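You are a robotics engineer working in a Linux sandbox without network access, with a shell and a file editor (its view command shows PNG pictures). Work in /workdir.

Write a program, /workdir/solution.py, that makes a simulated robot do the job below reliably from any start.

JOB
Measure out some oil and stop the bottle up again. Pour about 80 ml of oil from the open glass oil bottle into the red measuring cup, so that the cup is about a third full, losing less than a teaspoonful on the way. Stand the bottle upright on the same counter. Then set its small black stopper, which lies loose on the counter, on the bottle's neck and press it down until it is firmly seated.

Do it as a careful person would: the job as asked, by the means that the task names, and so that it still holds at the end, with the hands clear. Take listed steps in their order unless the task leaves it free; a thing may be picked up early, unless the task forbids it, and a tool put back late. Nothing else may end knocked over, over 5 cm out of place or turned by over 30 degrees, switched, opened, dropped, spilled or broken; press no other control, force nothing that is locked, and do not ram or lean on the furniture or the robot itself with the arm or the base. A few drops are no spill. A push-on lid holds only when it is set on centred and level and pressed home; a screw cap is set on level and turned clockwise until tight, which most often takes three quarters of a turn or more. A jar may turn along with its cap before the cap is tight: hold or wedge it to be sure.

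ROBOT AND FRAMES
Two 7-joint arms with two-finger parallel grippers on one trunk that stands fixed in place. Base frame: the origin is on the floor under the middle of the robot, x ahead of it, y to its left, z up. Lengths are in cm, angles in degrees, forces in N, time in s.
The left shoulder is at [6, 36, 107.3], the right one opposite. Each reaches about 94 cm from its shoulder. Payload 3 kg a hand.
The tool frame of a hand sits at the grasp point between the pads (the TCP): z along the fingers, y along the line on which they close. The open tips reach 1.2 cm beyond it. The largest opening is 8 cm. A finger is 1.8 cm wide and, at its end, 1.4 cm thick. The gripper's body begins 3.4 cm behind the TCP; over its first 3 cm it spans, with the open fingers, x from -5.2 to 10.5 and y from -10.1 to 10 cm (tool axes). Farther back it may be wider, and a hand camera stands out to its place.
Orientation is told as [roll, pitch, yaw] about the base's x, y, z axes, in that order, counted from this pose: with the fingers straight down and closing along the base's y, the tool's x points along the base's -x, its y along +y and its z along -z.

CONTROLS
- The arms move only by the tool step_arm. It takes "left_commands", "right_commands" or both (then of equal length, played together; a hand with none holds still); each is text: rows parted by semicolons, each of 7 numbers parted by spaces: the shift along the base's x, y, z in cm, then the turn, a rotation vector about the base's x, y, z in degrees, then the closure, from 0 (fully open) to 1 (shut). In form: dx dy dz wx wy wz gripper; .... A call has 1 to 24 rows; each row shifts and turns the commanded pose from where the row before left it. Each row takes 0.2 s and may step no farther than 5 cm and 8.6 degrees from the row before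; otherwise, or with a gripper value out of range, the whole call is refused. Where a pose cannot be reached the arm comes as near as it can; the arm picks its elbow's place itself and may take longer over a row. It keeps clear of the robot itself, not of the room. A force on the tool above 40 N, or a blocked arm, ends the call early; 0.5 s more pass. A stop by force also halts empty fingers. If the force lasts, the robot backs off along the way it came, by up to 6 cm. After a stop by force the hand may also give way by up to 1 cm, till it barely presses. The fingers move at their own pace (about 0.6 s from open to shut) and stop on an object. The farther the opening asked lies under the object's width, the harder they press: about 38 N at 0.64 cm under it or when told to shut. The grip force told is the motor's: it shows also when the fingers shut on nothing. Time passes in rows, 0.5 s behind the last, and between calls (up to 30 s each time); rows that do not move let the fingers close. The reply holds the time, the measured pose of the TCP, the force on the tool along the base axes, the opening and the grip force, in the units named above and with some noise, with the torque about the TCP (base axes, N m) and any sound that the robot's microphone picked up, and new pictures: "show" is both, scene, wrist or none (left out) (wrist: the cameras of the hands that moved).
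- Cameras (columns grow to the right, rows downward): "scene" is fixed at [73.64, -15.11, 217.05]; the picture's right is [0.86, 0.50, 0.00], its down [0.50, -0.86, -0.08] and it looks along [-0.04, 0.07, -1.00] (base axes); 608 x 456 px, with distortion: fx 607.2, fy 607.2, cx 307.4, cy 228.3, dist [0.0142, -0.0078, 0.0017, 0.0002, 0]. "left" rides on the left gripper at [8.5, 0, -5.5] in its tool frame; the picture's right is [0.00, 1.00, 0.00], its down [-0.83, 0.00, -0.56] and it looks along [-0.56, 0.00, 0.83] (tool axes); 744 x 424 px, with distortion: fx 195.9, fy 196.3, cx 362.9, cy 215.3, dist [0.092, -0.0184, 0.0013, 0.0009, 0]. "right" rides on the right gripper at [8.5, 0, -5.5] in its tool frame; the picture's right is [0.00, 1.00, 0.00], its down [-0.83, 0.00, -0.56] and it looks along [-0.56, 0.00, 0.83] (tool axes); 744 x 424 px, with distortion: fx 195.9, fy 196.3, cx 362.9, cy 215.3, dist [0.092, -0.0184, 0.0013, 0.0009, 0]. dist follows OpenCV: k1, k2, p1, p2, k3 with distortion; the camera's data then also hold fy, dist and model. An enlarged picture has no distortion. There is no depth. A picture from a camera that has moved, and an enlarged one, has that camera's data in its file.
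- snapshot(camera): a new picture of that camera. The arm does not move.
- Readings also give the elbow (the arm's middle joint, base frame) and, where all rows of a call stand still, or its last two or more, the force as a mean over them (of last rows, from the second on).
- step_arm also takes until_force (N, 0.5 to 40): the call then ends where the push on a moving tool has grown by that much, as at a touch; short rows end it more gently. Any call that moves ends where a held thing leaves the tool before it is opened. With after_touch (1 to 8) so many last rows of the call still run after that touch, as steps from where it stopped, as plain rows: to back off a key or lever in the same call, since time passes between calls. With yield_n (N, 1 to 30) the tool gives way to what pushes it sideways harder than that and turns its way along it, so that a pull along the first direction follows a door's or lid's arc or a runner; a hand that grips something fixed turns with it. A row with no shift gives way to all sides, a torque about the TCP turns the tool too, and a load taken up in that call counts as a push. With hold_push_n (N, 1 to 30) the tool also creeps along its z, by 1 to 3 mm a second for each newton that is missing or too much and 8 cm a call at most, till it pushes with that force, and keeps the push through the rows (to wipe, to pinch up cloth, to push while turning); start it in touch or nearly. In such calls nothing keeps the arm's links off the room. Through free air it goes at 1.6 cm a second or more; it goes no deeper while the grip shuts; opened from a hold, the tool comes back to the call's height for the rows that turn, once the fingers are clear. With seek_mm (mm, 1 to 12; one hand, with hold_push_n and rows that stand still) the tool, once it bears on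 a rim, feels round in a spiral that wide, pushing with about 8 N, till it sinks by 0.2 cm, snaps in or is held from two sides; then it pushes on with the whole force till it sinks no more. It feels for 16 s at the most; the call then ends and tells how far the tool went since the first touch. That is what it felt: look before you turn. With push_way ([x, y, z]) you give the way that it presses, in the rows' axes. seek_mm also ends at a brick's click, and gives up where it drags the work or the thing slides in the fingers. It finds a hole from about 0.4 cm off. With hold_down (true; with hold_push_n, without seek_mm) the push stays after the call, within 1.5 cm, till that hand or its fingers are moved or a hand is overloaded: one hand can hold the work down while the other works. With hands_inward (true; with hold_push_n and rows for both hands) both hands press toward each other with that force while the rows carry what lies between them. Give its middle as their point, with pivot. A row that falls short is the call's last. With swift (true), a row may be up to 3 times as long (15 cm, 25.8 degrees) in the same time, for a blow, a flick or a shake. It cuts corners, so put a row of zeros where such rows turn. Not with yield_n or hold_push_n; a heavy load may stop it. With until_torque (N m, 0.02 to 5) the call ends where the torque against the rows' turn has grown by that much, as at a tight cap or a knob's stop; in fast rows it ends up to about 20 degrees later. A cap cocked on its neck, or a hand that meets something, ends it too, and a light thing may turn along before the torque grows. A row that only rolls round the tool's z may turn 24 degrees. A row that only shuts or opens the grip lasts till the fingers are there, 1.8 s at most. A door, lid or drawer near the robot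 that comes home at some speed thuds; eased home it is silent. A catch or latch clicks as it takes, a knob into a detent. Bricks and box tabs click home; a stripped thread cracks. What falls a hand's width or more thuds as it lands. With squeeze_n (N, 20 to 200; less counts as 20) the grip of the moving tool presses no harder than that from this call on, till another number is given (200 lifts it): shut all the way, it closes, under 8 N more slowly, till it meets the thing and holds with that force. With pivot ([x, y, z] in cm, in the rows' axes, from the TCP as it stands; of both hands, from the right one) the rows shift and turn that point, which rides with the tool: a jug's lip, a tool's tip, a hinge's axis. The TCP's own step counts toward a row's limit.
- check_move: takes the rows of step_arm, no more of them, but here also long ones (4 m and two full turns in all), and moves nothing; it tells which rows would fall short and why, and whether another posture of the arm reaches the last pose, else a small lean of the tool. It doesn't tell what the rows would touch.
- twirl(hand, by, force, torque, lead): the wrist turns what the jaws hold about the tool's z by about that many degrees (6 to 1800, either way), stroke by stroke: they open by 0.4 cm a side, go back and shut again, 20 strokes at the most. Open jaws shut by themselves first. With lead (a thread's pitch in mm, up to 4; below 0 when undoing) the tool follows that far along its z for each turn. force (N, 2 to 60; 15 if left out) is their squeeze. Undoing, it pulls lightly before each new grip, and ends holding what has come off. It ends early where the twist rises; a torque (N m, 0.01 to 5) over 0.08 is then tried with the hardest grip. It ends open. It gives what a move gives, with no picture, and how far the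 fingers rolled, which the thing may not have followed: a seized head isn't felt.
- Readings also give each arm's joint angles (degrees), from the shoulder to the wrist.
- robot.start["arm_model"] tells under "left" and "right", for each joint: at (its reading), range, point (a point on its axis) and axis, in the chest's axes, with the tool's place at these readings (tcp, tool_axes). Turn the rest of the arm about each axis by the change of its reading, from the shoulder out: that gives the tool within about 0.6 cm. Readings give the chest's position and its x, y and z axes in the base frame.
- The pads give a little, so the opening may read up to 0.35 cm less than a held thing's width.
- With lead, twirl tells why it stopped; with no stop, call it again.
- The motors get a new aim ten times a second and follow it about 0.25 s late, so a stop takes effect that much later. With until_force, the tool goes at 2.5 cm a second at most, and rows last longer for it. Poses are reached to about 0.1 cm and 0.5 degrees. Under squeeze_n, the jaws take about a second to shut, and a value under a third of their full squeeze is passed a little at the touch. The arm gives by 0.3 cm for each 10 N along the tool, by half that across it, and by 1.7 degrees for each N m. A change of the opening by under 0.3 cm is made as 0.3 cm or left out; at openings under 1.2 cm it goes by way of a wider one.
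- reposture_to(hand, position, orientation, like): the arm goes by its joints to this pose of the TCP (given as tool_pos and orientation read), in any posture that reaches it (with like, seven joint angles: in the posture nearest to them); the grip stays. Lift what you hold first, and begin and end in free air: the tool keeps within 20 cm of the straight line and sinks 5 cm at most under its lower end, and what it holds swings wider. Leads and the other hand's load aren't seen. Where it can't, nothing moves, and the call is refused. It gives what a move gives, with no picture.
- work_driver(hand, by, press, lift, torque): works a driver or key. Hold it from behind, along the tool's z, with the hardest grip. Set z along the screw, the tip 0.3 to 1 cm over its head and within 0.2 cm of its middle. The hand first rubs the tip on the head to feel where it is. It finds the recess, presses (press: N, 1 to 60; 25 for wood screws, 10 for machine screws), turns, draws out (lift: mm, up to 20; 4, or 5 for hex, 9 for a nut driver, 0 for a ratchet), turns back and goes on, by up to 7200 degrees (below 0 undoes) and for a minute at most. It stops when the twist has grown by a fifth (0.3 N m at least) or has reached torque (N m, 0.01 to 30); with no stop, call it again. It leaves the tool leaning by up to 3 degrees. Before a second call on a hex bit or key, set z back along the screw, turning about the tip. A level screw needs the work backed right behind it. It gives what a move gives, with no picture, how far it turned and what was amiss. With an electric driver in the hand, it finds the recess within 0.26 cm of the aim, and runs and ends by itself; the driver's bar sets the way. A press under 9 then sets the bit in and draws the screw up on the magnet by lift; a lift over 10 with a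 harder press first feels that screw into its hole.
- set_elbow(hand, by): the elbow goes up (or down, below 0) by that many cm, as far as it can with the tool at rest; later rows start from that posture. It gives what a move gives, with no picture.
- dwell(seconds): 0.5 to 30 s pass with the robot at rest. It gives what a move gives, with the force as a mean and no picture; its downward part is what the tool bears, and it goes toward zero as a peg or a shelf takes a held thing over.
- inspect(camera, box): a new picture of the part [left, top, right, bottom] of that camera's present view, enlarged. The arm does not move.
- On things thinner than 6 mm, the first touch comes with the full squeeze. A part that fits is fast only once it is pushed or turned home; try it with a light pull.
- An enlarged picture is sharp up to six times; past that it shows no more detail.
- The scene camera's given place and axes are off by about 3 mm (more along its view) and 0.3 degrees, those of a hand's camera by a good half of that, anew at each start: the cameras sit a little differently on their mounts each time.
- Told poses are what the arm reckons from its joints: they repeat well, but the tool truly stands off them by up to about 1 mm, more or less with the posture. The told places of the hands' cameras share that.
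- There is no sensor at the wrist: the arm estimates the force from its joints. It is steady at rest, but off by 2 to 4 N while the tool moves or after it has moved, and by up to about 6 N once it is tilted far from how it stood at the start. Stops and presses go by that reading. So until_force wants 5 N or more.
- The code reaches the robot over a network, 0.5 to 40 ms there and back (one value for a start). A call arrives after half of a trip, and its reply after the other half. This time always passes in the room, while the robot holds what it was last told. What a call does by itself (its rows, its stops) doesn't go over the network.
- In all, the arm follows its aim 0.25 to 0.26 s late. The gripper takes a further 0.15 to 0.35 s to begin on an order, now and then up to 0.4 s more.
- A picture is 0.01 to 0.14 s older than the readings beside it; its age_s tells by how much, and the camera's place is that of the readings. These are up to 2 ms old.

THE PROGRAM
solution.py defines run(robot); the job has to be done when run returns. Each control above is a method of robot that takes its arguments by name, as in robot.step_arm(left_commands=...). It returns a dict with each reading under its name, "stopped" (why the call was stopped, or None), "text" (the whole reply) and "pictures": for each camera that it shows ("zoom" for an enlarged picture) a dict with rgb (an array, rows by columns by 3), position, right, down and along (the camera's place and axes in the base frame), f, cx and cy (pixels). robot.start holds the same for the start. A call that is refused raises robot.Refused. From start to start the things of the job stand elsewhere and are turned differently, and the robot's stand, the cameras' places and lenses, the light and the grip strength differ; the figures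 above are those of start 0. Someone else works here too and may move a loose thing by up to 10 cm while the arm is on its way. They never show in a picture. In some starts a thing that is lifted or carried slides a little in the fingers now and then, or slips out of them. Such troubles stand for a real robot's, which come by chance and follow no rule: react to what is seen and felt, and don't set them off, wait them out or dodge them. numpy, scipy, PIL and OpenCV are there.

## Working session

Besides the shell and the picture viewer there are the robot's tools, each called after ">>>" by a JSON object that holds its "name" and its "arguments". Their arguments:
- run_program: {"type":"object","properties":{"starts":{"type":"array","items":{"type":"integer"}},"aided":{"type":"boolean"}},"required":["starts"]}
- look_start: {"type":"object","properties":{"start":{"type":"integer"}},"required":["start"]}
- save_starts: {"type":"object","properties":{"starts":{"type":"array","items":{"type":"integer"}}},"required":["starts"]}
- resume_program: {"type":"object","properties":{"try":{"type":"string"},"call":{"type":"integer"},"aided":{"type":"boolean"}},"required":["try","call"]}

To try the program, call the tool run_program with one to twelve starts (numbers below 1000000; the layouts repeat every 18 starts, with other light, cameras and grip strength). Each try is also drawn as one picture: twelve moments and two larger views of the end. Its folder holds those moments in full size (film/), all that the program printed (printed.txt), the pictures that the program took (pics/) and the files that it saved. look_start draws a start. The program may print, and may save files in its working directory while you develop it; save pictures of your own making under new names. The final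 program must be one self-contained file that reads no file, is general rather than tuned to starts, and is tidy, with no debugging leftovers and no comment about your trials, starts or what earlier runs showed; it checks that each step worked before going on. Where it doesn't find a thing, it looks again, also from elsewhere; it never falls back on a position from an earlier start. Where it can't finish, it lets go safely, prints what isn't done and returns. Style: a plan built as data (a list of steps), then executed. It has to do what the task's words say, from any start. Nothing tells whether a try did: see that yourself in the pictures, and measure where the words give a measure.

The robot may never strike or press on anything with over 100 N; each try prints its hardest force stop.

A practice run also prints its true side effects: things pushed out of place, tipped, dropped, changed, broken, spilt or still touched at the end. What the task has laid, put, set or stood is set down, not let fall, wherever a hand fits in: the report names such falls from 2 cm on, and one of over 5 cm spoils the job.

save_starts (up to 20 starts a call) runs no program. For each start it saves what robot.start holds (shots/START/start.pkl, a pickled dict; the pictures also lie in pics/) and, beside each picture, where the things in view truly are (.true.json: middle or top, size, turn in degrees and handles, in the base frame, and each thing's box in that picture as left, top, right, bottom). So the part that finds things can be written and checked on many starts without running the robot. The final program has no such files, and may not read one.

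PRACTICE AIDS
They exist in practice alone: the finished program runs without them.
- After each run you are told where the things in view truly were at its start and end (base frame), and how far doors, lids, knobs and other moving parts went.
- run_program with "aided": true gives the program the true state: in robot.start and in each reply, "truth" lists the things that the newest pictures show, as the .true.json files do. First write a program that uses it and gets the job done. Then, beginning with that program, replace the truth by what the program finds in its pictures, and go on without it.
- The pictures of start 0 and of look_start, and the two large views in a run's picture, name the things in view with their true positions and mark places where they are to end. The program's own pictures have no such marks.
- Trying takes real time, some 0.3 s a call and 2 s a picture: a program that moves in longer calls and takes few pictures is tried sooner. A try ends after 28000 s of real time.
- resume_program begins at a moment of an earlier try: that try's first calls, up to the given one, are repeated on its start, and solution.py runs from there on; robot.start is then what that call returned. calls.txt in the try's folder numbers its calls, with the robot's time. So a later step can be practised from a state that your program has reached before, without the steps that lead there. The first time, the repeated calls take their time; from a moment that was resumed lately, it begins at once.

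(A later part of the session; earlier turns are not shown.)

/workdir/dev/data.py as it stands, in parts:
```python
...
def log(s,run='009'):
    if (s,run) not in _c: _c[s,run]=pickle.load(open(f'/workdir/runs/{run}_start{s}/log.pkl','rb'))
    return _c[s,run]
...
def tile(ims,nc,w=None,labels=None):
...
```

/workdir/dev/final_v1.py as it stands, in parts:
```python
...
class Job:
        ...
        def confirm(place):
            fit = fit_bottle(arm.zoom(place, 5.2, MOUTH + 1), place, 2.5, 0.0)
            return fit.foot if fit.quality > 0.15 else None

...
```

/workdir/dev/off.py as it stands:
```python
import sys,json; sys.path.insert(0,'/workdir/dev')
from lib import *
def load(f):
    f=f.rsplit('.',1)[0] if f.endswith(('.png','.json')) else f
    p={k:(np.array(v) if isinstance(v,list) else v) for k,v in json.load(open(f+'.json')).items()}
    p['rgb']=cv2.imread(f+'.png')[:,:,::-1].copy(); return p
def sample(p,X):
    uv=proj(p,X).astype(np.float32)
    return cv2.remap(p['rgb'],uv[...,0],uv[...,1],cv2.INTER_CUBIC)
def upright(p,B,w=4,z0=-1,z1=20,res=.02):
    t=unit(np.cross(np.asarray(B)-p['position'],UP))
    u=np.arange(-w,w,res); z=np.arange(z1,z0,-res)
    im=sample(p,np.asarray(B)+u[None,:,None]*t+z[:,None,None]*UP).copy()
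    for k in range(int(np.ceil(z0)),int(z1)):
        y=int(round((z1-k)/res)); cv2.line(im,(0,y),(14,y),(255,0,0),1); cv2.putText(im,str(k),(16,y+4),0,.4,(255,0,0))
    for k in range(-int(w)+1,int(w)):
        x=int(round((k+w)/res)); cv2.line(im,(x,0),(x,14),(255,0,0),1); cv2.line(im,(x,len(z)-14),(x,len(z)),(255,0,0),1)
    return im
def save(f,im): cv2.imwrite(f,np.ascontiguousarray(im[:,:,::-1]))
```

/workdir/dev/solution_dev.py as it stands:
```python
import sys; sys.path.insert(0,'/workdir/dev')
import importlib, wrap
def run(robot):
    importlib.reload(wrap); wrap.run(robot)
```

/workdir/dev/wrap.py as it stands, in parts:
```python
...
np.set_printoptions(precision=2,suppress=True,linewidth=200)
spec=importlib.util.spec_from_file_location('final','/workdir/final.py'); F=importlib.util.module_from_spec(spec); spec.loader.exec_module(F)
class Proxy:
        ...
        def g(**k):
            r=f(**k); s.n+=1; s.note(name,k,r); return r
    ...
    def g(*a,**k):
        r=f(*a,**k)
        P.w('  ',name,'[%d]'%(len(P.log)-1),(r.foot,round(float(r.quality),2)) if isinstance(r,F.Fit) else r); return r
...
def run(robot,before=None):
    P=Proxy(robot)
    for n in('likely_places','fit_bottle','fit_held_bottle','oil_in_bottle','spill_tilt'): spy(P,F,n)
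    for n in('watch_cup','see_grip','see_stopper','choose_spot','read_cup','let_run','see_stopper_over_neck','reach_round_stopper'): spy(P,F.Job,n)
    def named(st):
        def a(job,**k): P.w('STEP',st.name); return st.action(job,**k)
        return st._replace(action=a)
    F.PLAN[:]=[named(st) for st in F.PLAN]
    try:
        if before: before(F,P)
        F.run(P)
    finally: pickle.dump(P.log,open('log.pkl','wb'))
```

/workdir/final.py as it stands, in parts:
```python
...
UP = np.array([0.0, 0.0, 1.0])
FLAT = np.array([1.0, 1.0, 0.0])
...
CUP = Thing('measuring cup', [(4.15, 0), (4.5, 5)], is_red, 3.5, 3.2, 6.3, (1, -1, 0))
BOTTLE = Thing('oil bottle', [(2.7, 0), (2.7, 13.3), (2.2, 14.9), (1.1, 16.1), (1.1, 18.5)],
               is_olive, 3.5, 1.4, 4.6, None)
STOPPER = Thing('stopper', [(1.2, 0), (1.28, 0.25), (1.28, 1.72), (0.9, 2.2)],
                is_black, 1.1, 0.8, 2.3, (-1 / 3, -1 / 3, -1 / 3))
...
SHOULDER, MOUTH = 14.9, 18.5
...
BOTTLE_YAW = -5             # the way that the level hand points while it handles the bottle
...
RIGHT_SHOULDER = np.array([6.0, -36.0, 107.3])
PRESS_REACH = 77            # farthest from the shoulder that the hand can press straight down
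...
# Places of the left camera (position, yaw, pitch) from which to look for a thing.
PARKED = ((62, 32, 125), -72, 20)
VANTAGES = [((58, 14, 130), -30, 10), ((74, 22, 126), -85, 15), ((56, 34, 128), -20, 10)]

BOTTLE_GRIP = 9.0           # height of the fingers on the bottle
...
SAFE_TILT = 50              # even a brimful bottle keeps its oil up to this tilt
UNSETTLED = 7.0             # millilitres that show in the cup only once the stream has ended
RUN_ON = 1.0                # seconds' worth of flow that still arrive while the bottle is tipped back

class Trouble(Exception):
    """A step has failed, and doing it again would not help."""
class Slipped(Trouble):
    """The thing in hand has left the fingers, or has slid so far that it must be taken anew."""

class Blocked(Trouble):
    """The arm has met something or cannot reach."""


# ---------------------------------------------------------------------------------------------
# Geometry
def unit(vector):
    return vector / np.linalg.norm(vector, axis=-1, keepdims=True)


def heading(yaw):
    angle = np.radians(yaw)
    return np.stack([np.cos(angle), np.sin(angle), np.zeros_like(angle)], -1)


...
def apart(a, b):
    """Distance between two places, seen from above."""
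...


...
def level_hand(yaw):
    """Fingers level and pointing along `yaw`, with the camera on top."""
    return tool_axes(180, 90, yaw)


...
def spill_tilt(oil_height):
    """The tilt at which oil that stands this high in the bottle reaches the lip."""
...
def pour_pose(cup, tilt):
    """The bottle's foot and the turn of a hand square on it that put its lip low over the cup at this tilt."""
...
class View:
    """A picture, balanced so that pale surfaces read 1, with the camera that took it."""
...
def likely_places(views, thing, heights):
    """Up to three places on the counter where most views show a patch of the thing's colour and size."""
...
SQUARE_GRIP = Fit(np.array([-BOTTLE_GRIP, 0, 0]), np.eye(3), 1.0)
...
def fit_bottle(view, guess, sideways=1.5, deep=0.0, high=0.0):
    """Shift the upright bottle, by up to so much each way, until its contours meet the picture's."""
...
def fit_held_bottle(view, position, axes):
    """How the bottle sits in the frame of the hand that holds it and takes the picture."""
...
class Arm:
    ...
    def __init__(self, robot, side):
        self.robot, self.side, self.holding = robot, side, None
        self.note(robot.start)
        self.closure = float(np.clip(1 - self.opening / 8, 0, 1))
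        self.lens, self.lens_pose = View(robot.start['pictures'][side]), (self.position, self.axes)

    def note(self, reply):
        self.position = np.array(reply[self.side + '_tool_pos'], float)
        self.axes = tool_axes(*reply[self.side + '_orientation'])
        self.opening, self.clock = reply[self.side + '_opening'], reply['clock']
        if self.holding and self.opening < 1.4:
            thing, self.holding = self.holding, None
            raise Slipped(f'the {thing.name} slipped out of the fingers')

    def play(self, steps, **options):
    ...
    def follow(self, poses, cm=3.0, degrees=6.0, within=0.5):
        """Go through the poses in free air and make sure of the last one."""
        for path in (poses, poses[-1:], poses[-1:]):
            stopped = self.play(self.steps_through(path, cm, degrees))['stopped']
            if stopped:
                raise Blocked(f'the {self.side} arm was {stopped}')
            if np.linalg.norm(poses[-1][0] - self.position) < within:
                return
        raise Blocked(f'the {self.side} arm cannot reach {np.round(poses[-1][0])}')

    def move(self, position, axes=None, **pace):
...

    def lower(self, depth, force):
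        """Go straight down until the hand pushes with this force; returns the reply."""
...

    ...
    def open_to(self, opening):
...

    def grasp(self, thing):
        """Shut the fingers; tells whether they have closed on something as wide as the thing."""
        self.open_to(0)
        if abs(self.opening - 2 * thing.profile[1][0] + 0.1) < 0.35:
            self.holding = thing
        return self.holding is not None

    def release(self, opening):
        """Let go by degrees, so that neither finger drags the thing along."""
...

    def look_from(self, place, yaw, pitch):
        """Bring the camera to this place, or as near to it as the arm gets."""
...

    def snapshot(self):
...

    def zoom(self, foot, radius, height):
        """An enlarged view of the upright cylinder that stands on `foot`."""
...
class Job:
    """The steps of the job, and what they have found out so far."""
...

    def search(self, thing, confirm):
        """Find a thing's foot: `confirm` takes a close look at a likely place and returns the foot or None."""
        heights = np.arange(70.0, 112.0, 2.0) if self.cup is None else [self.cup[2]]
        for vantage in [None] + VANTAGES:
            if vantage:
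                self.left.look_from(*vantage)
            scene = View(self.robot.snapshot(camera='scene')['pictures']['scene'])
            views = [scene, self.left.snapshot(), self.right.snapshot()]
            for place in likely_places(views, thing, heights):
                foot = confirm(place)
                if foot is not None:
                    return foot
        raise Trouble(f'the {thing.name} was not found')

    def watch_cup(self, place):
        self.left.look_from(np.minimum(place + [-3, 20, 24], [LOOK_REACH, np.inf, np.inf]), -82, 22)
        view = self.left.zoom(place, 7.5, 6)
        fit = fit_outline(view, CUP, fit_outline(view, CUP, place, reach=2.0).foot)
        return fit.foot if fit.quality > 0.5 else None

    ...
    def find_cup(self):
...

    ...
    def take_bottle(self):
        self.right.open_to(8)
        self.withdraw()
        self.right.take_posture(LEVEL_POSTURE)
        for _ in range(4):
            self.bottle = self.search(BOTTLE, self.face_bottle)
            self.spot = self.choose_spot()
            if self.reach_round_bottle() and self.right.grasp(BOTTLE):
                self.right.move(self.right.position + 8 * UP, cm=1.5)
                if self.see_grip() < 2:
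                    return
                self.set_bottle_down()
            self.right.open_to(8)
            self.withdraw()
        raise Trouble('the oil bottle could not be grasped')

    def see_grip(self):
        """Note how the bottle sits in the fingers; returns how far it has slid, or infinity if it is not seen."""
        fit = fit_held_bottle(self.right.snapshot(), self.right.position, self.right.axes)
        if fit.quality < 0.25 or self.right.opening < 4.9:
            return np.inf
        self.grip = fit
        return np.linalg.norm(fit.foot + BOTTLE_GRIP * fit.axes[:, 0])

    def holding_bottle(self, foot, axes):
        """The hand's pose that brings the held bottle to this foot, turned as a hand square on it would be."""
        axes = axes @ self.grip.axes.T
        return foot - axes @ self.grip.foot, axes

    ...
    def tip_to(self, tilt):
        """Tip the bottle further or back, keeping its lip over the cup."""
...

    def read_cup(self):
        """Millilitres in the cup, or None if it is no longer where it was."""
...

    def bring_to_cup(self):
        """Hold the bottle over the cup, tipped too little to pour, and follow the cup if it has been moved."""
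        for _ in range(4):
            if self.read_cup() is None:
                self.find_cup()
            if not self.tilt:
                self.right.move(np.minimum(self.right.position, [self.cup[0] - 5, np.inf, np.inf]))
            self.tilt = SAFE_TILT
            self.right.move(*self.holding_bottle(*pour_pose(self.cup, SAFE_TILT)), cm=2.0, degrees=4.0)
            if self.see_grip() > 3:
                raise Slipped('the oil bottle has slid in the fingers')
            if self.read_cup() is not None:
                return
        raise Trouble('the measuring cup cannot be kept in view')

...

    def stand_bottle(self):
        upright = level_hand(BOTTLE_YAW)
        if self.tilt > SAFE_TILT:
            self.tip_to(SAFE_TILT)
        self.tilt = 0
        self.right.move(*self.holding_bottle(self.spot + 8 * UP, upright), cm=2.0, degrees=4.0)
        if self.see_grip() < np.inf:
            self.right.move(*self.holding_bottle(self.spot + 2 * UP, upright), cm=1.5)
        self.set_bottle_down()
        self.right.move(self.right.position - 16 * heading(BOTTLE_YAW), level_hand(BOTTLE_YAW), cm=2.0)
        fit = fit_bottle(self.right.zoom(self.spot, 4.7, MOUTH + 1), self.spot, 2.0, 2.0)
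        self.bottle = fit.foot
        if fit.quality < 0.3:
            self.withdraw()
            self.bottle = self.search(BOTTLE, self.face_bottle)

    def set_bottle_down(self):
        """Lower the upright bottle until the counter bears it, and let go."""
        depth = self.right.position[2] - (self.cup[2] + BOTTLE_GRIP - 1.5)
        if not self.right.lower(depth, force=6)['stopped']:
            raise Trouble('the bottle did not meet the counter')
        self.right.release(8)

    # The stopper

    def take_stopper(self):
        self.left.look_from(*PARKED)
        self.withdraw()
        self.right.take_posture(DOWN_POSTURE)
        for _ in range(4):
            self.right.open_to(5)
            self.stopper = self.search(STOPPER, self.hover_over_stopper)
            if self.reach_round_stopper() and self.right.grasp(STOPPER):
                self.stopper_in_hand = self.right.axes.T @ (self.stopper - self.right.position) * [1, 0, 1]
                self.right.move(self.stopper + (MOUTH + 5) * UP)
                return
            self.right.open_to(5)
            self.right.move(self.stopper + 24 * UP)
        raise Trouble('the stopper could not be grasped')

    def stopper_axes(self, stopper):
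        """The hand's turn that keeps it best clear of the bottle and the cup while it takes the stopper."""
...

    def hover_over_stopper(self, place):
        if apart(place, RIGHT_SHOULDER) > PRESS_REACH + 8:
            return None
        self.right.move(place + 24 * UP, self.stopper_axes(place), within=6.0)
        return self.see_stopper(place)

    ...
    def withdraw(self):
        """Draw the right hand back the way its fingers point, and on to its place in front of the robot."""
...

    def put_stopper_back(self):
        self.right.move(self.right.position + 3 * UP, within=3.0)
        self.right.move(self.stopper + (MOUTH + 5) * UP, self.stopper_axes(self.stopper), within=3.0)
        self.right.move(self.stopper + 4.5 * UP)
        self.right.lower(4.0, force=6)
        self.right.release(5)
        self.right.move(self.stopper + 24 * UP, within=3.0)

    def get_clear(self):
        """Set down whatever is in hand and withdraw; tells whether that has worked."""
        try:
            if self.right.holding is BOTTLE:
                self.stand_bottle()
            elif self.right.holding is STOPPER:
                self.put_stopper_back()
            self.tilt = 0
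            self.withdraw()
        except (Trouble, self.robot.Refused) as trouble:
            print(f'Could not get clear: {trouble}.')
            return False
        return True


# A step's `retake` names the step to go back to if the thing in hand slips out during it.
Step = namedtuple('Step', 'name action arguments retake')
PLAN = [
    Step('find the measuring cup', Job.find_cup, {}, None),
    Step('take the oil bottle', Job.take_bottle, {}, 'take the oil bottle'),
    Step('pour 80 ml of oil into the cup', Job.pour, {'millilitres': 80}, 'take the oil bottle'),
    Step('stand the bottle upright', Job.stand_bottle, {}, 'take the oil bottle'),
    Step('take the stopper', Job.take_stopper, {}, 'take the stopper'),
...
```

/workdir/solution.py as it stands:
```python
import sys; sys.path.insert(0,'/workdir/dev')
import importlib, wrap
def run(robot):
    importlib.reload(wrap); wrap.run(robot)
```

```bash
cd /workdir; python rep.py 013; for s in 2018 2023; do echo == $s; tail -n +18 runs/013_start$s/trace.txt | cut -c1-190; done; echo == 2013; sed -n '/STEP take the stopper/,$p' runs/013_start2013/trace.txt | cut -c1-170
```

```text
013_start2012 h [11.6] tilt [90.8] n 46 ml 69 73 77 78 78 | grip [0.1, 0.3, 0.2, 0.2] srch 3 looks 4 steps 9 ['snap']
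013_start2013 h [12.1] tilt [88.6] n 43 ml 68 71 78 77 77 | grip [0.3, 0.3, 0.4, 0.2] srch 3 looks 0 steps 5 []
013_start2014 h [12.2] tilt [89.6] n 45 ml 71 73 78 79 79 | grip [0.2, 0.3, 0.3, 0.4] srch 3 looks 2 steps 9 ['snap']
013_start2015 h [12.1] tilt [90.3] n 48 ml 68 74 79 79 79 | grip [0.1, 0.3, 0.3, 0.4] srch 3 looks 3 steps 9 ['snap']
013_start2016 h [12.0] tilt [89.6] n 41 ml 66 70 76 76 76 | grip [0.0, 0.2, 0.3, 0.2] srch 3 looks 4 steps 9 ['snap']
013_start2017 h [12.0] tilt [89.9] n 44 ml 66 72 77 77 77 | grip [0.2, 0.4, 0.4, 0.3] srch 3 looks 3 steps 9 ['snap']
013_start2018 h [12.2] tilt [] n 0 ml  | grip [inf] srch 2 looks 0 steps 2 []
013_start2019 h [12.2] tilt [89.8] n 46 ml 69 72 77 77 77 | grip [0.3, 0.4, 0.4, 0.5] srch 3 looks 2 steps 9 ['snap']
013_start2020 h [12.2] tilt [89.2] n 45 ml 70 73 79 79 79 | grip [0.1, 0.2, 0.2, 0.2] srch 3 looks 2 steps 9 ['snap']
013_start2021 h [12.1] tilt [89.7] n 45 ml 66 72 78 78 78 | grip [0.3, 0.4, 0.4, 0.3] srch 3 looks 2 steps 9 ['snap']
013_start2022 h [12.4] tilt [89.7] n 48 ml 68 75 80 80 80 | grip [0.3, 0.4, 0.4, 0.3] srch 3 looks 2 steps 9 ['snap']
013_start2023 h [12.2] tilt [] n 0 ml  | grip [inf] srch 3 looks 0 steps 2 []
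== 2018
   oil_in_bottle [12] 12.120000000000008
    17 15.7 right [69.51, -13.77, 100.5] 8.0 F [2.1, -1.6, -2.0]  
   fit_bottle [13] (array([ 78.27, -14.59,  91.56]), 0.5)
   oil_in_bottle [13] 12.20000000000001
    19 16.7 right [72.85, -14.15, 100.54] 8.0 F [2.4, -1.2, -1.1]  
   fit_bottle [14] (array([ 78.5 , -14.62,  91.56]), 0.47)
    21 18.0 right [78.21, -14.52, 100.62] 8.0 F [2.3, -1.7, -0.1]  
   fit_bottle [15] (array([ 78.67, -14.59,  91.56]), 0.38)
    23 19.6 right [78.25, -14.56, 100.6] 5.34 F [2.8, -1.9, -0.4]  
    24 21.5 right [78.28, -14.56, 108.57] 2.15 F [2.5, -3.6, 0.9]  stopped in row 6 (right hand): the held thing left the tool; the commanded pose is now the measured one
      truth oil bottle [79.4, -14.6, 100.8] 0
    25 22.2 right [79.21, -14.69, 108.59] 2.15 F [0.3, -1.4, 1.1]  
   fit_held_bottle [16] (array([-13.48,   0.  ,   2.  ]), 0.3)
   see_grip [16] inf
    27 24.2 right [79.18, -14.67, 108.58] 2.15 F [0.4, -0.9, -0.1]  stopped in row 3 (right hand): the force on the tool changed by as much as was asked; the commanded pose now l
    28 25.3 right [79.24, -14.67, 108.59] 2.44 F [2.3, -1.8, -1.1]  
    29 26.4 right [79.24, -14.66, 108.59] 2.75 F [2.5, -1.8, -1.0]  
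    30 27.8 right [79.24, -14.66, 108.59] 3.24 F [2.4, -1.6, -1.0]  
    31 29.5 right [79.24, -14.66, 108.59] 7.96 F [2.3, -1.5, -1.0]  
    32 31.6 right [63.33, -13.32, 108.5] 7.96 F [5.8, -0.1, 1.1]  
   fit_bottle [17] (array([ 79.17, -14.66,  91.56]), 0.52)
    34 34.9 right [49.95, -22.0, 127.09] 7.96 F [4.1, -0.7, -0.5]  
== 2023
   oil_in_bottle [12] 12.04000000000001
    17 15.5 right [80.14, -15.43, 100.21] 8.01 F [1.0, -1.1, 3.4]  
   fit_bottle [13] (array([ 88.6 , -16.05,  91.2 ]), 0.54)
   oil_in_bottle [13] 12.20000000000001
    19 16.6 right [83.18, -15.54, 100.27] 8.01 F [0.8, -0.3, 3.0]  
   fit_bottle [14] (array([ 88.71, -16.08,  91.2 ]), 0.5)
    21 17.8 right [88.58, -15.99, 100.21] 8.01 F [-0.3, -0.4, 3.4]  
   fit_bottle [15] (array([ 88.76, -16.13,  91.2 ]), 0.3)
      truth oil bottle [88.5, -16.0, 100.8] 1
    23 19.4 right [88.53, -16.03, 100.23] 5.35 F [0.7, -2.3, 3.1]  
    24 21.4 right [88.58, -16.02, 108.57] 2.13 F [0.8, 0.0, 5.1]  stopped in row 6 (right hand): the held thing left the tool; the commanded pose is now the measured one
      truth oil bottle [83.0, -14.9, 101.0] 22
    25 22.9 right [80.06, -14.62, 108.38] 2.13 F [2.8, -1.9, 9.5]  
   fit_held_bottle [16] (array([-12.98,  -0.  ,   3.9 ]), 0.35)
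   see_grip [16] inf
    27 24.7 right [80.0, -14.56, 108.38] 2.13 F [3.4, -1.5, 3.5]  stopped in row 3 (right hand): the force on the tool changed by as much as was asked; the commanded pose now l
      truth oil bottle [81.7, -14.7, 100.8] 28
    28 25.8 right [79.94, -14.53, 108.32] 2.44 F [0.6, -1.1, 2.7]  
    29 26.9 right [79.93, -14.53, 108.32] 2.75 F [0.6, -1.0, 2.6]  
    30 28.2 right [79.93, -14.53, 108.32] 3.23 F [0.7, -1.1, 2.7]  
    31 30.1 right [79.91, -14.53, 108.32] 8.01 F [0.6, -1.0, 2.8]  
      truth oil bottle [75.8, -15.0, 94.2] 90
    32 32.2 right [64.0, -13.16, 108.33] 8.01 F [2.6, -0.1, 3.0]  
   fit_bottle [17] (array([ 77.87, -14.91,  91.2 ]), 0.12)
    34 35.4 right [50.04, -21.9, 127.02] 8.01 F [0.4, -2.0, 1.7]  
   likely_places [20] [array([ 71.73, -15.  ,  91.2 ]), array([ 80.64, -15.64,  91.2 ]), array([ 76.18, -15.  ,  91.2 ])]
    38 36.7 right [50.05, -13.14, 126.99] 8.01 F [1.2, -2.1, 2.9]  
   fit_bottle [21] (array([ 71.75, -14.73,  91.2 ]), 0.17)
    40 38.3 right [49.94, -22.03, 127.0] 8.01 F [1.9, -0.4, 3.1]  
== 2013
STEP take the stopper
    123 82.1 left [64.96, 22.4, 122.61] 7.99 F [1.4, -1.4, 0.9]  
    124 85.9 right [49.99, -22.07, 127.05] 7.99 F [-3.8, 0.2, -1.7]  
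    125 89.5 right [50.03, -19.95, 130.0] 7.99 F [-0.5, 0.6, 0.9]  
    126 91.0 right [50.05, -19.97, 129.99] 5.0 F [-0.2, -0.2, 1.5]  
   likely_places [66] [array([74.09,  0.55, 91.37]), array([82.09, 11.82, 91.37]), array([84.64, 15.82, 91.37])]
    130 95.0 right [72.43, -0.8, 116.36] 5.0 F [-0.7, 0.3, 1.9]  
   see_stopper [67] [74.45  0.9  91.2 ]
    132 96.6 right [74.48, 0.94, 103.19] 5.0 F [-1.4, 0.6, 1.8]  
   see_stopper [68] [74.37  0.91 91.41]
    134 97.8 right [74.32, 0.83, 96.95] 5.0 F [1.2, 2.2, 1.6]  
   see_stopper [69] [74.45  0.88 91.49]
    136 98.6 right [74.44, 0.97, 96.07] 5.0 F [-1.0, 2.2, 0.9]  
    137 101.9 right [74.42, 0.97, 93.41] 5.0 F [-1.3, 0.7, 2.9]  
   reach_round_stopper [69] True
      truth oil bottle stopper [74.4, 0.9, 92.7] 3
    138 103.5 right [74.43, 0.89, 93.33] 2.47 F [-0.9, 1.7, 3.0]  
      truth oil bottle stopper [74.3, 0.9, 107.2] 3
    139 105.3 right [74.35, 0.85, 107.85] 2.47 F [-0.1, -0.2, 0.1]  
      truth oil bottle stopper [74.2, 0.9, 107.6] 3
    140 106.0 right [74.22, 0.86, 108.29] 2.47 F [-0.9, 0.1, 2.1]  
      truth oil bottle stopper [74.1, 0.8, 108.0] 3
    141 106.9 right [74.18, 0.78, 108.71] 2.47 F [0.3, -0.1, 1.9]  
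      truth oil bottle stopper [73.9, 0.8, 108.7] 3
    142 107.6 right [73.98, 0.74, 109.37] 2.47 F [0.5, 2.9, -0.2]  
      truth oil bottle stopper [73.9, 0.7, 108.9] 3
    143 108.3 right [73.92, 0.68, 109.55] 2.47 F [-0.1, 1.0, -0.9]  
      truth oil bottle stopper [73.8, 0.7, 109.2] 3
    144 109.1 right [73.88, 0.66, 109.83] 2.47 F [-1.3, 0.9, -0.1]  
      truth oil bottle stopper [73.8, 0.6, 109.4] 3
    145 109.8 right [73.78, 0.6, 110.03] 2.47 F [-1.7, 1.0, -1.7]  
```

View /workdir/runs/013_start2023/film.png

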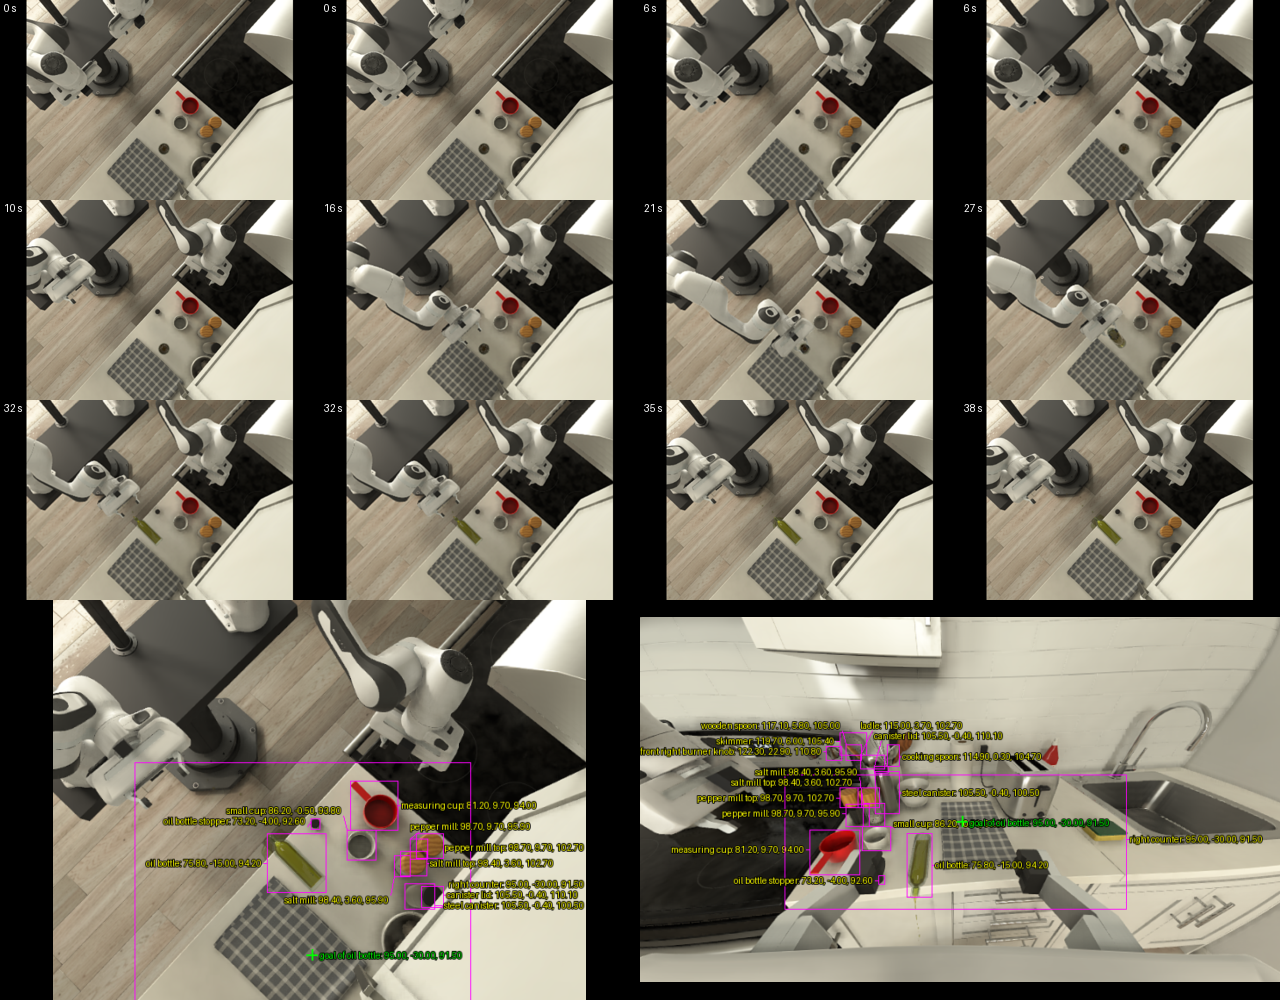

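```bash
cd /workdir; python - <<'E'
s=open('final.py').read()
def rep(a,b,n=1):
    global s
    assert s.count(a)==n,(a,s.count(a))
    s=s.replace(a,b)
rep('''        self.robot, self.side, self.holding = robot, side, None
''','''        self.robot, self.side = robot, side
        self.holding = self.held_width = None
''')
rep('''        if self.holding and self.opening < 1.4:
            thing, self.holding = self.holding, None
            raise Slipped(f'the {thing.name} slipped out of the fingers')
''','''        if self.holding and self.opening < self.held_width - 0.5:
            thing, self.held_width = self.holding, self.opening
            if self.opening < 1.4:
                self.holding = None
            raise Slipped(f'the {thing.name} slipped out of the grip')
''')
rep('''            self.holding = thing
''','''            self.holding, self.held_width = thing, self.opening
''')
rep('''            if stopped:
                raise Blocked(f'the {self.side} arm was {stopped}')''','''            if stopped:
                raise (Slipped if 'left the tool' in stopped else Trouble)(f'the {self.side} arm was {stopped}')''')
rep('''raise Blocked(f'the {self.side} arm cannot''','''raise Trouble(f'the {self.side} arm cannot''')
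rep('''class Blocked(Trouble):
    """The arm has met something or cannot reach."""


''','')
rep('''                if self.see_grip() < 2:
                    return
                self.set_bottle_down()
''','''                self.check_grip(2.0)
                return
''')
a=s.index('    def see_grip('); b=s.index('    def holding_bottle(')
s=s[:a]+'''    def check_grip(self, leeway):
        """Note how the bottle sits in the fingers; it must not have slid by more than the leeway."""
        fit = fit_held_bottle(self.right.snapshot(), self.right.position, self.right.axes)
        if fit.quality > 0.25:
            self.grip = fit
        if fit.quality <= 0.25 or np.linalg.norm(fit.foot + BOTTLE_GRIP * fit.axes[:, 0]) > leeway:
            raise Slipped('the oil bottle has slid in the fingers')

'''+s[b:]
rep('''            if self.see_grip() > 3:
                raise Slipped('the oil bottle has slid in the fingers')
''','''            self.check_grip(3.0)
''')
a=s.index('    def stand_bottle('); b=s.index('    # The stopper\n')
s=s[:a]+'''    def right_bottle(self):
        """Turn the bottle upright and hold it over its place."""
        if self.tilt > SAFE_TILT:
            self.tip_to(SAFE_TILT)
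        self.right.move(*self.holding_bottle(self.spot + 8 * UP, level_hand(BOTTLE_YAW)), cm=2.0, degrees=4.0)
        self.tilt = 0

    def set_bottle_down(self):
        """Lower the upright bottle until the counter bears it, and let go."""
        depth = self.right.position[2] - (self.cup[2] + BOTTLE_GRIP - 1.5)
        if not self.right.lower(depth, force=6)['stopped']:
            raise Trouble('the bottle did not meet the counter')
        self.right.release(8)
        self.right.move(self.right.position - 8 * heading(BOTTLE_YAW), cm=2.0)

    def stand_bottle(self):
        self.right_bottle()
        self.check_grip(4.0)
        self.right.move(*self.holding_bottle(self.spot + 2 * UP, level_hand(BOTTLE_YAW)), cm=1.5)
        self.set_bottle_down()
        self.right.move(self.spot - 16 * heading(BOTTLE_YAW) + BOTTLE_GRIP * UP, level_hand(BOTTLE_YAW), cm=2.0)
        fit = fit_bottle(self.right.zoom(self.spot, 4.7, MOUTH + 1), self.spot, 2.0, 2.0)
        self.bottle = fit.foot
        if fit.quality < 0.3:
            self.withdraw()
            self.bottle = self.search(BOTTLE, self.face_bottle)

'''+s[b:]
rep('''                self.right.move(self.stopper + (MOUTH + 5) * UP)
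                return
            self.right.open_to(5)
            self.right.move(self.stopper + 24 * UP)
''','''                self.rise_from_stopper()
                return
            self.right.open_to(5)
            self.rise_from_stopper()
''')
rep('''    def hover_over_stopper(self, place):''','''    def high_over(self, stopper):
        """A place higher than the bottle, drawn back from it and toward the robot where the arm needs that."""
        back = unit(unit((RIGHT_SHOULDER - stopper) * FLAT) + unit((stopper - self.bottle) * FLAT))
        return stopper + np.clip(apart(stopper, RIGHT_SHOULDER) - 69, 0, 10) * back + (MOUTH + 5.5) * UP

    def rise_from_stopper(self):
        path = (self.stopper + 9 * UP, self.high_over(self.stopper))
        self.right.follow([(place, self.right.axes) for place in path], cm=2.0, within=2.5)

    def hover_over_stopper(self, place):''')
rep('''self.right.move(place + 24 * UP, self.stopper_axes(place), within=6.0)''','''self.right.move(self.high_over(place), self.stopper_axes(place), within=4.0)''')
a=s.index('    def put_stopper_back('); b=s.index("# A step's `retake`")
s=s[:a]+'''    def put_stopper_back(self):
        axes = self.stopper_axes(self.stopper)
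        if apart(self.right.position, self.stopper) > 1:
            self.right.move(self.right.position + 3 * UP, within=3.0)
            self.right.move(self.high_over(self.stopper), axes, within=4.0)
        self.right.follow([(self.stopper + height * UP, axes) for height in (9, 4.5)])
        self.right.lower(4.0, force=6)
        self.right.release(5)
        self.rise_from_stopper()

    def get_clear(self):
        """Set down whatever is in hand and withdraw; tells whether that has worked."""
        try:
            if self.right.holding is BOTTLE:
                if self.tilt:
                    self.right_bottle()
                self.set_bottle_down()
            elif self.right.holding is STOPPER:
                self.put_stopper_back()
            self.tilt, self.grip = 0, SQUARE_GRIP
            self.withdraw()
        except (Trouble, self.robot.Refused) as trouble:
            print(f'Could not get clear: {trouble}.')
            return False
        return True


'''+s[b:]
rep('UNSETTLED = 7.0 ','UNSETTLED = 6.0 ')
rep('RUN_ON = 1.0 ','RUN_ON = 0.6 ')
open('final.py','w').write(s)
w=open('dev/wrap.py').read()
w=w.replace("'see_grip',","")
open('dev/wrap.py','w').write(w)
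r=open('rep.py').read()
r=r.replace("g(r'see_grip \\[\\d+\\] (\\S+)')","g(r'fit_held_bottle \\[\\d+\\] \\(array\\(\\[ *([^,]+),')")
open('rep.py','w').write(r)
E
grep -n "def withdraw" -A8 final.py
cat > dev/exp1.py <<'E'
import numpy as np
def before(F,P):
    rng=np.random.default_rng(int(abs(P.start['right_tool_pos'][0])*100))
    def act(s):
        s.cup=None; s.find_cup(); s.bottle=np.array(P.truth['oil bottle']['centre'])*[1,1,0]+[0,0,s.cup[2]]
        rise=F.Job.rise_from_stopper
        for k in range(5):
            h=rng.uniform(3,9)
            def drop(s):
                if s.right.holding:
                    n=int(h/1.5); A=s.right; A.holding=None
                    rows=['0 0 1.5 0 0 0 1']*n+['0 0 1.5 0 0 0 0.62']*4
                    A.note(s.robot.step_arm(right_commands=';'.join(rows),show='none')); A.closure=.62
                rise(s)
            F.Job.rise_from_stopper=drop
            s.take_stopper(); s.robot.dwell(seconds=1); s.right.snapshot()
            t=P.truth['oil bottle stopper']; print('h %.1f'%h,'moved',np.round(np.array(t['centre'])-s.stopper,1),t['tilt'])
            if t['tilt']>10: s.right.zoom(np.array(t['centre'])-[0,0,1.3],3,3); break
    F.PLAN[:]=[F.Step('drop',act,{},None)]
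E
cat > dev/solution_exp.py <<'E'
import sys; sys.path.insert(0,'/workdir/dev')
import importlib, wrap, exp1
def run(robot):
    importlib.reload(wrap); importlib.reload(exp1); wrap.run(robot,exp1.before)
E
cp dev/solution_exp.py solution.py; python -c "import final"
```

```text
810:    def withdraw(self):
811-        """Draw the right hand back the way its fingers point, and on to its place in front of the robot."""
812-        home, position = np.array(LEVEL_POSTURE.position, float), self.right.position
813-        back = position - self.right.axes[:, 2] * (8 if position[2] < 115 else 0)
814-        over = np.array([min(back[0], 55), home[1], max(back[2], 112)])
815-        self.right.follow([(place, self.right.axes) for place in (back, over, home)], within=3.0)
816-
817-    def put_stopper_back(self):
818-        axes = self.stopper_axes(self.stopper)
```

>>> {"name": "run_program", "arguments": {"starts": [2013,2024,2025], "aided": true}}

```text
start 2013: the program ran to its end; ended at 31 s after 26 calls; force stops 0; side effects: oil bottle/cap tipped; picture: runs/014_start2013/film.png
truly, at the start (base frame, cm): oil bottle middle [72.1, -11.1, 100.7], turned 0.0 degrees; measuring cup middle [85.2, 13.9, 94.0], turned -105.0 degrees; right counter top [95.0, -25.0, 91.5], turned -90.0 degrees; oil bottle stopper middle [74.5, 1.0, 92.6], turned -90.0 degrees
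truly, at the end (base frame, cm): oil bottle middle [72.1, -11.1, 100.7], turned 0.0 degrees; measuring cup middle [85.2, 13.9, 94.0], turned -105.0 degrees; right counter top [95.0, -25.0, 91.5], turned -90.0 degrees; oil bottle stopper middle [70.8, -3.3, 92.6], turned 6.0 degrees; small cup middle [87.5, 4.5, 93.8], turned -90.0 degrees; salt mill top middle [99.7, 8.6, 102.7], turned to -0.0 degrees (shut 0.0, open 360.0); pepper mill top middle [100.0, 14.7, 102.7], turned to -0.0 degrees (shut 0.0, open 360.0); salt mill middle [99.7, 8.6, 95.9], turned -90.0 degrees; pepper mill middle [100.0, 14.7, 95.9], turned -90.0 degrees; canister lid middle [106.8, 4.6, 110.1], turned -90.0 degrees; steel canister middle [106.8, 4.6, 100.5], turned -90.0 degrees
truly, parts that move: pepper mill top turns from 0 (shut) to 360 (open) degrees: -0 at the start, -0 to -0 on the way, -0 at the end; salt mill top turns from 0 (shut) to 360 (open) degrees: -0 at the start, -0 to -0 on the way, -0 at the end; front right burner knob turns from 0 (shut) to 270 (open) degrees: 0 at the start, 0 to 0 on the way, 0 at the end
h 8.1 moved [-3.6 -4.2  1.1] 180
The oil is measured out and the bottle is stopped up.

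start 2024: the program ran to its end; ended at 28 s after 26 calls; force stops 0; side effects: oil bottle/cap tipped; picture: runs/014_start2024/film.png
truly, at the start (base frame, cm): oil bottle middle [69.6, -11.5, 100.7], turned -48.0 degrees; measuring cup middle [74.9, 13.9, 94.0], turned -105.0 degrees; right counter top [85.0, -25.0, 91.5], turned -90.0 degrees; oil bottle stopper middle [64.2, 1.0, 92.6], turned -90.0 degrees
truly, at the end (base frame, cm): oil bottle middle [69.6, -11.5, 100.7], turned -48.0 degrees; measuring cup middle [74.9, 13.9, 94.0], turned -105.0 degrees; right counter top [85.0, -25.0, 91.5], turned -90.0 degrees; oil bottle stopper middle [61.4, -3.3, 92.6], turned 28.0 degrees; small cup middle [77.2, 4.5, 93.8], turned -90.0 degrees; salt mill top middle [89.4, 8.6, 102.7], turned to -0.0 degrees (shut 0.0, open 360.0); pepper mill top middle [89.7, 14.7, 102.7], turned to -0.0 degrees (shut 0.0, open 360.0); salt mill middle [89.4, 8.6, 95.9], turned -90.0 degrees; canister lid middle [96.5, 4.6, 110.1], turned -90.0 degrees; pepper mill middle [89.7, 14.7, 95.9], turned -90.0 degrees; steel canister middle [96.5, 4.6, 100.5], turned -90.0 degrees; ladle middle [106.0, 8.7, 102.7], turned 82.0 degrees; tea towel middle [81.0, -27.8, 91.8], its own corners [[64.3, -16.4, 91.6], [64.5, -16.9, 91.8], [65.2, -16.8, 91.9], [65.6, -16.8, 92.1]], 27% lying open; cooking spoon middle [105.9, 5.3, 104.7], turned 144.0 degrees; garlic bulb middle [100.5, -3.0, 96.7], turned -90.0 degrees; mortar middle [101.2, -5.5, 96.0], turned -90.0 degrees
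truly, parts that move: pepper mill top turns from 0 (shut) to 360 (open) degrees: -0 at the start, -0 to -0 on the way, -0 at the end; salt mill top turns from 0 (shut) to 360 (open) degrees: -0 at the start, -0 to -0 on the way, -0 at the end
h 5.3 moved [-2.9 -4.2  1.3] 180
The oil is measured out and the bottle is stopped up.

start 2025: the program ran to its end; ended at 44 s after 45 calls; force stops 2, the hardest at 52 N; side effects: oil bottle/cap on the floor; picture: runs/014_start2025/film.png
truly, at the start (base frame, cm): oil bottle middle [88.0, -14.5, 100.7], turned 170.0 degrees; measuring cup middle [74.2, 10.2, 94.0], turned 94.0 degrees; right counter top [90.0, -30.0, 91.5], turned -90.0 degrees; oil bottle stopper middle [66.4, -4.0, 92.6], turned -90.0 degrees
truly, at the end (base frame, cm): oil bottle middle [88.0, -14.5, 100.7], turned 170.0 degrees; measuring cup middle [74.2, 10.2, 94.0], turned 94.0 degrees; right counter top [90.0, -30.0, 91.5], turned -90.0 degrees; salt mill top middle [91.6, 3.6, 102.7], turned to -0.0 degrees (shut 0.0, open 360.0); small cup middle [79.4, -0.5, 93.8], turned -90.0 degrees; pepper mill top middle [91.9, 9.7, 102.7], turned to -0.0 degrees (shut 0.0, open 360.0); canister lid middle [98.7, -0.4, 110.1], turned -90.0 degrees; salt mill middle [91.6, 3.6, 95.9], turned -90.0 degrees; pepper mill middle [91.9, 9.7, 95.9], turned -90.0 degrees; steel canister middle [98.7, -0.4, 100.5], turned -90.0 degrees; ladle middle [108.2, 3.7, 102.7], turned 82.0 degrees; cooking spoon middle [108.1, 0.3, 104.7], turned 144.0 degrees; wooden spoon middle [110.3, 5.9, 105.0], turned -151.0 degrees; wooden spoon middle [110.0, -1.5, 106.2], turned 127.0 degrees; mortar middle [103.4, -10.5, 96.0], turned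 -90.0 degrees; garlic bulb middle [104.2, -13.0, 96.7], turned -20.0 degrees
truly, parts that move: pepper mill top turns from 0 (shut) to 360 (open) degrees: -0 at the start, -0 to -0 on the way, -0 at the end; salt mill top turns from 0 (shut) to 360 (open) degrees: -0 at the start, -0 to -0 on the way, -0 at the end
h 3.2 moved [-0.2 -0.1  1.6] 2
Could not drop: the right arm was stopped in row 3 (right hand): the force on the tool passed its limit at 40 N (the readings are from after the stop) (hand on the other arm); the commanded pose is now the measured one.
Could not get clear: the right arm was stopped in row 2 (right hand): the force on the tool passed its limit at 52 N (the readings are from after the stop) (hand on the other arm); the commanded pose is now the measured one.
Not done: drop.
```

```bash
cd /workdir; wc -l final.py; grep -n "^    def \|^def " final.py | awk '{print $3}' | sort | uniq -d; sed -n '/reach_round_stopper/,$p' runs/014_start2025/trace.txt | cut -c1-150; sed -n '/reach_round_stopper/,$p' runs/014_start2024/trace.txt | cut -c1-150; cat > t9.py <<'E'
import sys; sys.path.insert(0,'dev')
from data import *
ims=[]
for s in (2013,2024):
    L=log(s,'014'); ims+=[[e for e in L if 'see_stopper' in e['tag']][0]['pic']['rgb'],L[-1]['pic']['rgb']]
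save('v/a.png',tile(ims,4,480))
E
python t9.py
```

```text
874 final.py

__init__(self,
foot):
g,
thing,
   reach_round_stopper [12] True
      truth oil bottle stopper [66.4, -3.9, 92.7] 2
    21 21.4 right [66.56, -3.81, 92.9] 2.48 F [-0.5, -0.8, 0.9]  
    22 23.1 right [66.59, -3.83, 101.9] 3.09 F [-0.1, -0.1, 0.5] thud 
    23 25.5 right [66.56, -3.76, 115.24] 3.09 F [-0.8, 0.3, -0.3] thud, thud 
    26 27.8 left [65.15, 22.54, 122.69] 7.99 F [0.4, 0.0, -0.4]  
    27 31.2 right [50.01, -21.96, 126.89] 3.09 F [-0.1, -0.4, -0.9]  
    28 32.1 right [50.02, -19.93, 129.96] 3.09 F [-0.6, -0.6, -1.0]  
    29 33.6 right [50.0, -19.95, 129.95] 5.0 F [-0.7, -0.8, -0.6]  
   likely_places [16] [array([90.82, 10.73, 90.98]), array([78.82,  6.73, 90.98]), array([ 90.45, -49.27,  90.98])]
    33 37.5 right [69.31, 9.77, 115.06] 5.0 F [0.4, 0.6, 0.3]  
   see_stopper [17] None
    35 38.8 left [65.56, 17.27, 124.01] 7.99 F [0.2, -0.1, -0.3]  
   likely_places [20] [array([79.55,  7.82, 90.98]), array([90.82, 10.36, 90.98]), array([97.  ,  8.55, 90.98])]
    39 40.5 left [68.29, 15.63, 123.75] 8.02 F [-27.3, 7.3, 3.7]  
   likely_places [23] [array([79.55,  7.45, 90.98]), array([90.82, 10.73, 90.98]), array([80.64, -2.36, 90.98])]
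    43 42.0 right [70.16, 6.81, 114.53] 5.0 F [-0.8, 0.9, -0.2]  stopped in row 3 (right hand): the force on the tool passed its limit at 40 N (the re
    44 43.2 right [69.68, 6.09, 117.33] 5.0 F [11.5, -2.5, -34.6]  
    45 44.0 right [69.42, 5.07, 117.52] 5.0 F [1.6, -3.1, 1.4]  stopped in row 2 (right hand): the force on the tool passed its limit at 52 N (the rea
   reach_round_stopper [12] True
    21 22.3 right [64.22, 0.91, 93.06] 2.45 F [1.1, 0.3, 0.2]  
      truth oil bottle stopper [61.4, -3.3, 92.6] 180
    22 24.2 right [64.23, 0.87, 103.62] 3.06 F [1.0, -0.9, -0.4]  
    23 26.7 right [64.26, 0.83, 115.28] 3.06 F [1.4, -0.6, -0.7]  
```

View /workdir/v/a.png

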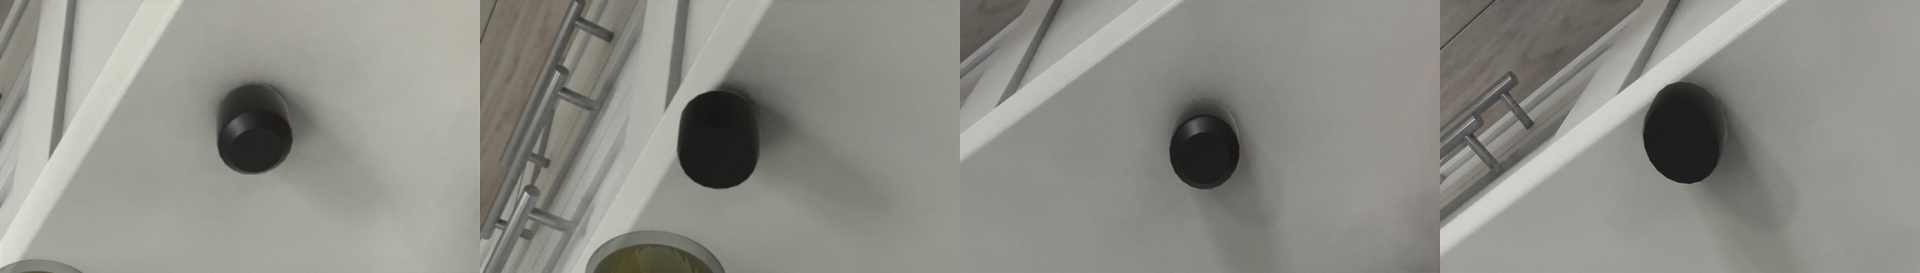

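```bash
cd /workdir; python - <<'E'
s=open('final.py').read()
def rep(a,b,n=1):
    global s
    assert s.count(a)==n,(a,s.count(a))
    s=s.replace(a,b)
rep('''PARKED = ((62, 32, 125), -72, 20)
VANTAGES = [((58, 14, 130), -30, 10), ((74, 22, 126), -85, 15), ((56, 34, 128), -20, 10)]''',
'''PARKED = ((60, 38, 126), -70, 20)
VANTAGES = [((56, 22, 130), -35, 10), ((74, 26, 126), -85, 15), ((56, 34, 128), -20, 10)]''')
a=s.index('    def search('); b=s.index('    def watch_cup(')
s=s[:a]+'''    def survey(self, vantage):
        """The views of all three cameras; the left one may go to a vantage for it, and then out of the way."""
        if vantage:
            if not self.right.holding:
                self.withdraw()
            self.left.look_from(*vantage)
        scene = View(self.robot.snapshot(camera='scene')['pictures']['scene'])
        views = [scene, self.left.snapshot(), self.right.snapshot()]
        if vantage:
            self.left.look_from(*PARKED)
        return views

    def search(self, thing, confirm):
        """Find a thing's foot: `confirm` takes a close look at a likely place and returns the foot or None."""
        heights = np.arange(70.0, 112.0, 2.0) if self.cup is None else [self.cup[2]]
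        for vantage in [None] + VANTAGES:
            for place in likely_places(self.survey(vantage), thing, heights):
                foot = confirm(place)
                if foot is not None:
                    return foot
        raise Trouble(f'the {thing.name} was not found')

'''+s[b:]
rep('''        if apart(place, RIGHT_SHOULDER) > PRESS_REACH + 8:''','''        if apart(place, RIGHT_SHOULDER) > PRESS_REACH + 8 or apart(place, self.cup) < 4.5:''')
rep('''        if fit.quality > 0.25:
            self.grip = fit
        if fit.quality <= 0.25 or np.linalg.norm(fit.foot + BOTTLE_GRIP * fit.axes[:, 0]) > leeway:
            raise Slipped('the oil bottle has slid in the fingers')
''','''        if fit.quality < 0.2:
            raise Slipped('the oil bottle is not seen between the fingers')
        self.grip = fit
        if np.linalg.norm(fit.foot + BOTTLE_GRIP * fit.axes[:, 0]) > leeway:
            raise Slipped('the oil bottle has slid in the fingers')
''')
a=s.index('    def bring_to_cup('); b=s.index('    def right_bottle(')
s=s[:a]+'''    def measure_cup(self):
        """Millilitres in the cup, which is looked for anew if it has been moved."""
        for _ in range(3):
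            foot = self.watch_cup(self.cup)
            self.cup = self.search(CUP, self.watch_cup) if foot is None else foot
            amount = self.read_cup()
            if amount is not None:
                return amount
        raise Trouble('the measuring cup cannot be kept in view')

    def bring_to_cup(self):
        """Hold the bottle over the cup, tipped too little to pour."""
        if not self.tilt:
            self.right.move(np.minimum(self.right.position, [self.cup[0] - 5, np.inf, np.inf]), cm=2.0)
        self.tilt = SAFE_TILT
        self.right.move(*self.holding_bottle(*pour_pose(self.cup, SAFE_TILT)), cm=2.0, degrees=4.0)
        self.check_grip(3.0)

    def pour(self, millilitres):
        for _ in range(6):
            poured = self.measure_cup()
            if poured > millilitres - UNSETTLED - 1:
                print(f'The cup holds {poured:.0f} ml of oil.')
                if poured > millilitres + 12:
                    print('That is more than was asked for.')
                return
            self.bring_to_cup()
            if self.read_cup() is not None:
                self.let_run(millilitres)
                self.tip_to(SAFE_TILT)
                self.robot.dwell(seconds=1.5)
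        raise Trouble('the cup could not be filled to the measure')

    def let_run(self, millilitres):
        """Tip the bottle on, ever more gently, until the cup is about to hold the measure or is moved."""
        tilt, times, amounts = np.clip(spill_tilt(self.oil_height) - 2, SAFE_TILT, 82), [], []
        while tilt < 108:
            self.tip_to(tilt)
            times.append(self.right.clock)
            amounts.append(self.read_cup())
            if amounts[-1] is None:
                return
            flow = max(0.0, np.polyfit(times[-4:], amounts[-4:], 1)[0]) if len(times) > 1 else 0.0
            missing = millilitres - UNSETTLED - amounts[-1]
            if missing < RUN_ON * flow:
                return
            wanted = np.clip(missing / 7, 1.6, 5.0)
            tilt += np.clip(0.06 * wanted + 0.12 * (wanted - flow), -0.3, 0.6)
        raise Trouble('there is too little oil in the bottle')

'''+s[b:]
open('final.py','w').write(s)
w=open('dev/wrap.py').read()
w=w.replace("'let_run',","")
open('dev/wrap.py','w').write(w)
E
cp dev/solution_dev.py solution.py; python -c "import final"; sed -n '/^class Job/,/def watch_cup/p' final.py | head -20
```

```text
class Job:
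    """The steps of the job, and what they have found out so far."""

    def __init__(self, robot):
        self.robot = robot
        self.left, self.right = Arm(robot, 'left'), Arm(robot, 'right')
        self.cup = self.bottle = self.stopper = None        # their feet on the counter
        self.spot = None                                    # where the bottle is to stand
        self.oil_height = None                              # in the bottle, when it was taken
        self.tilt = 0                                       # of the bottle in hand
        self.grip = SQUARE_GRIP                             # how the bottle sits in the tool's frame
        self.stopper_in_hand = None                         # its foot in the tool's frame

    # Finding

    def survey(self, vantage):
        """The views of all three cameras; the left one may go to a vantage for it, and then out of the way."""
        if vantage:
            if not self.right.holding:
                self.withdraw()
```

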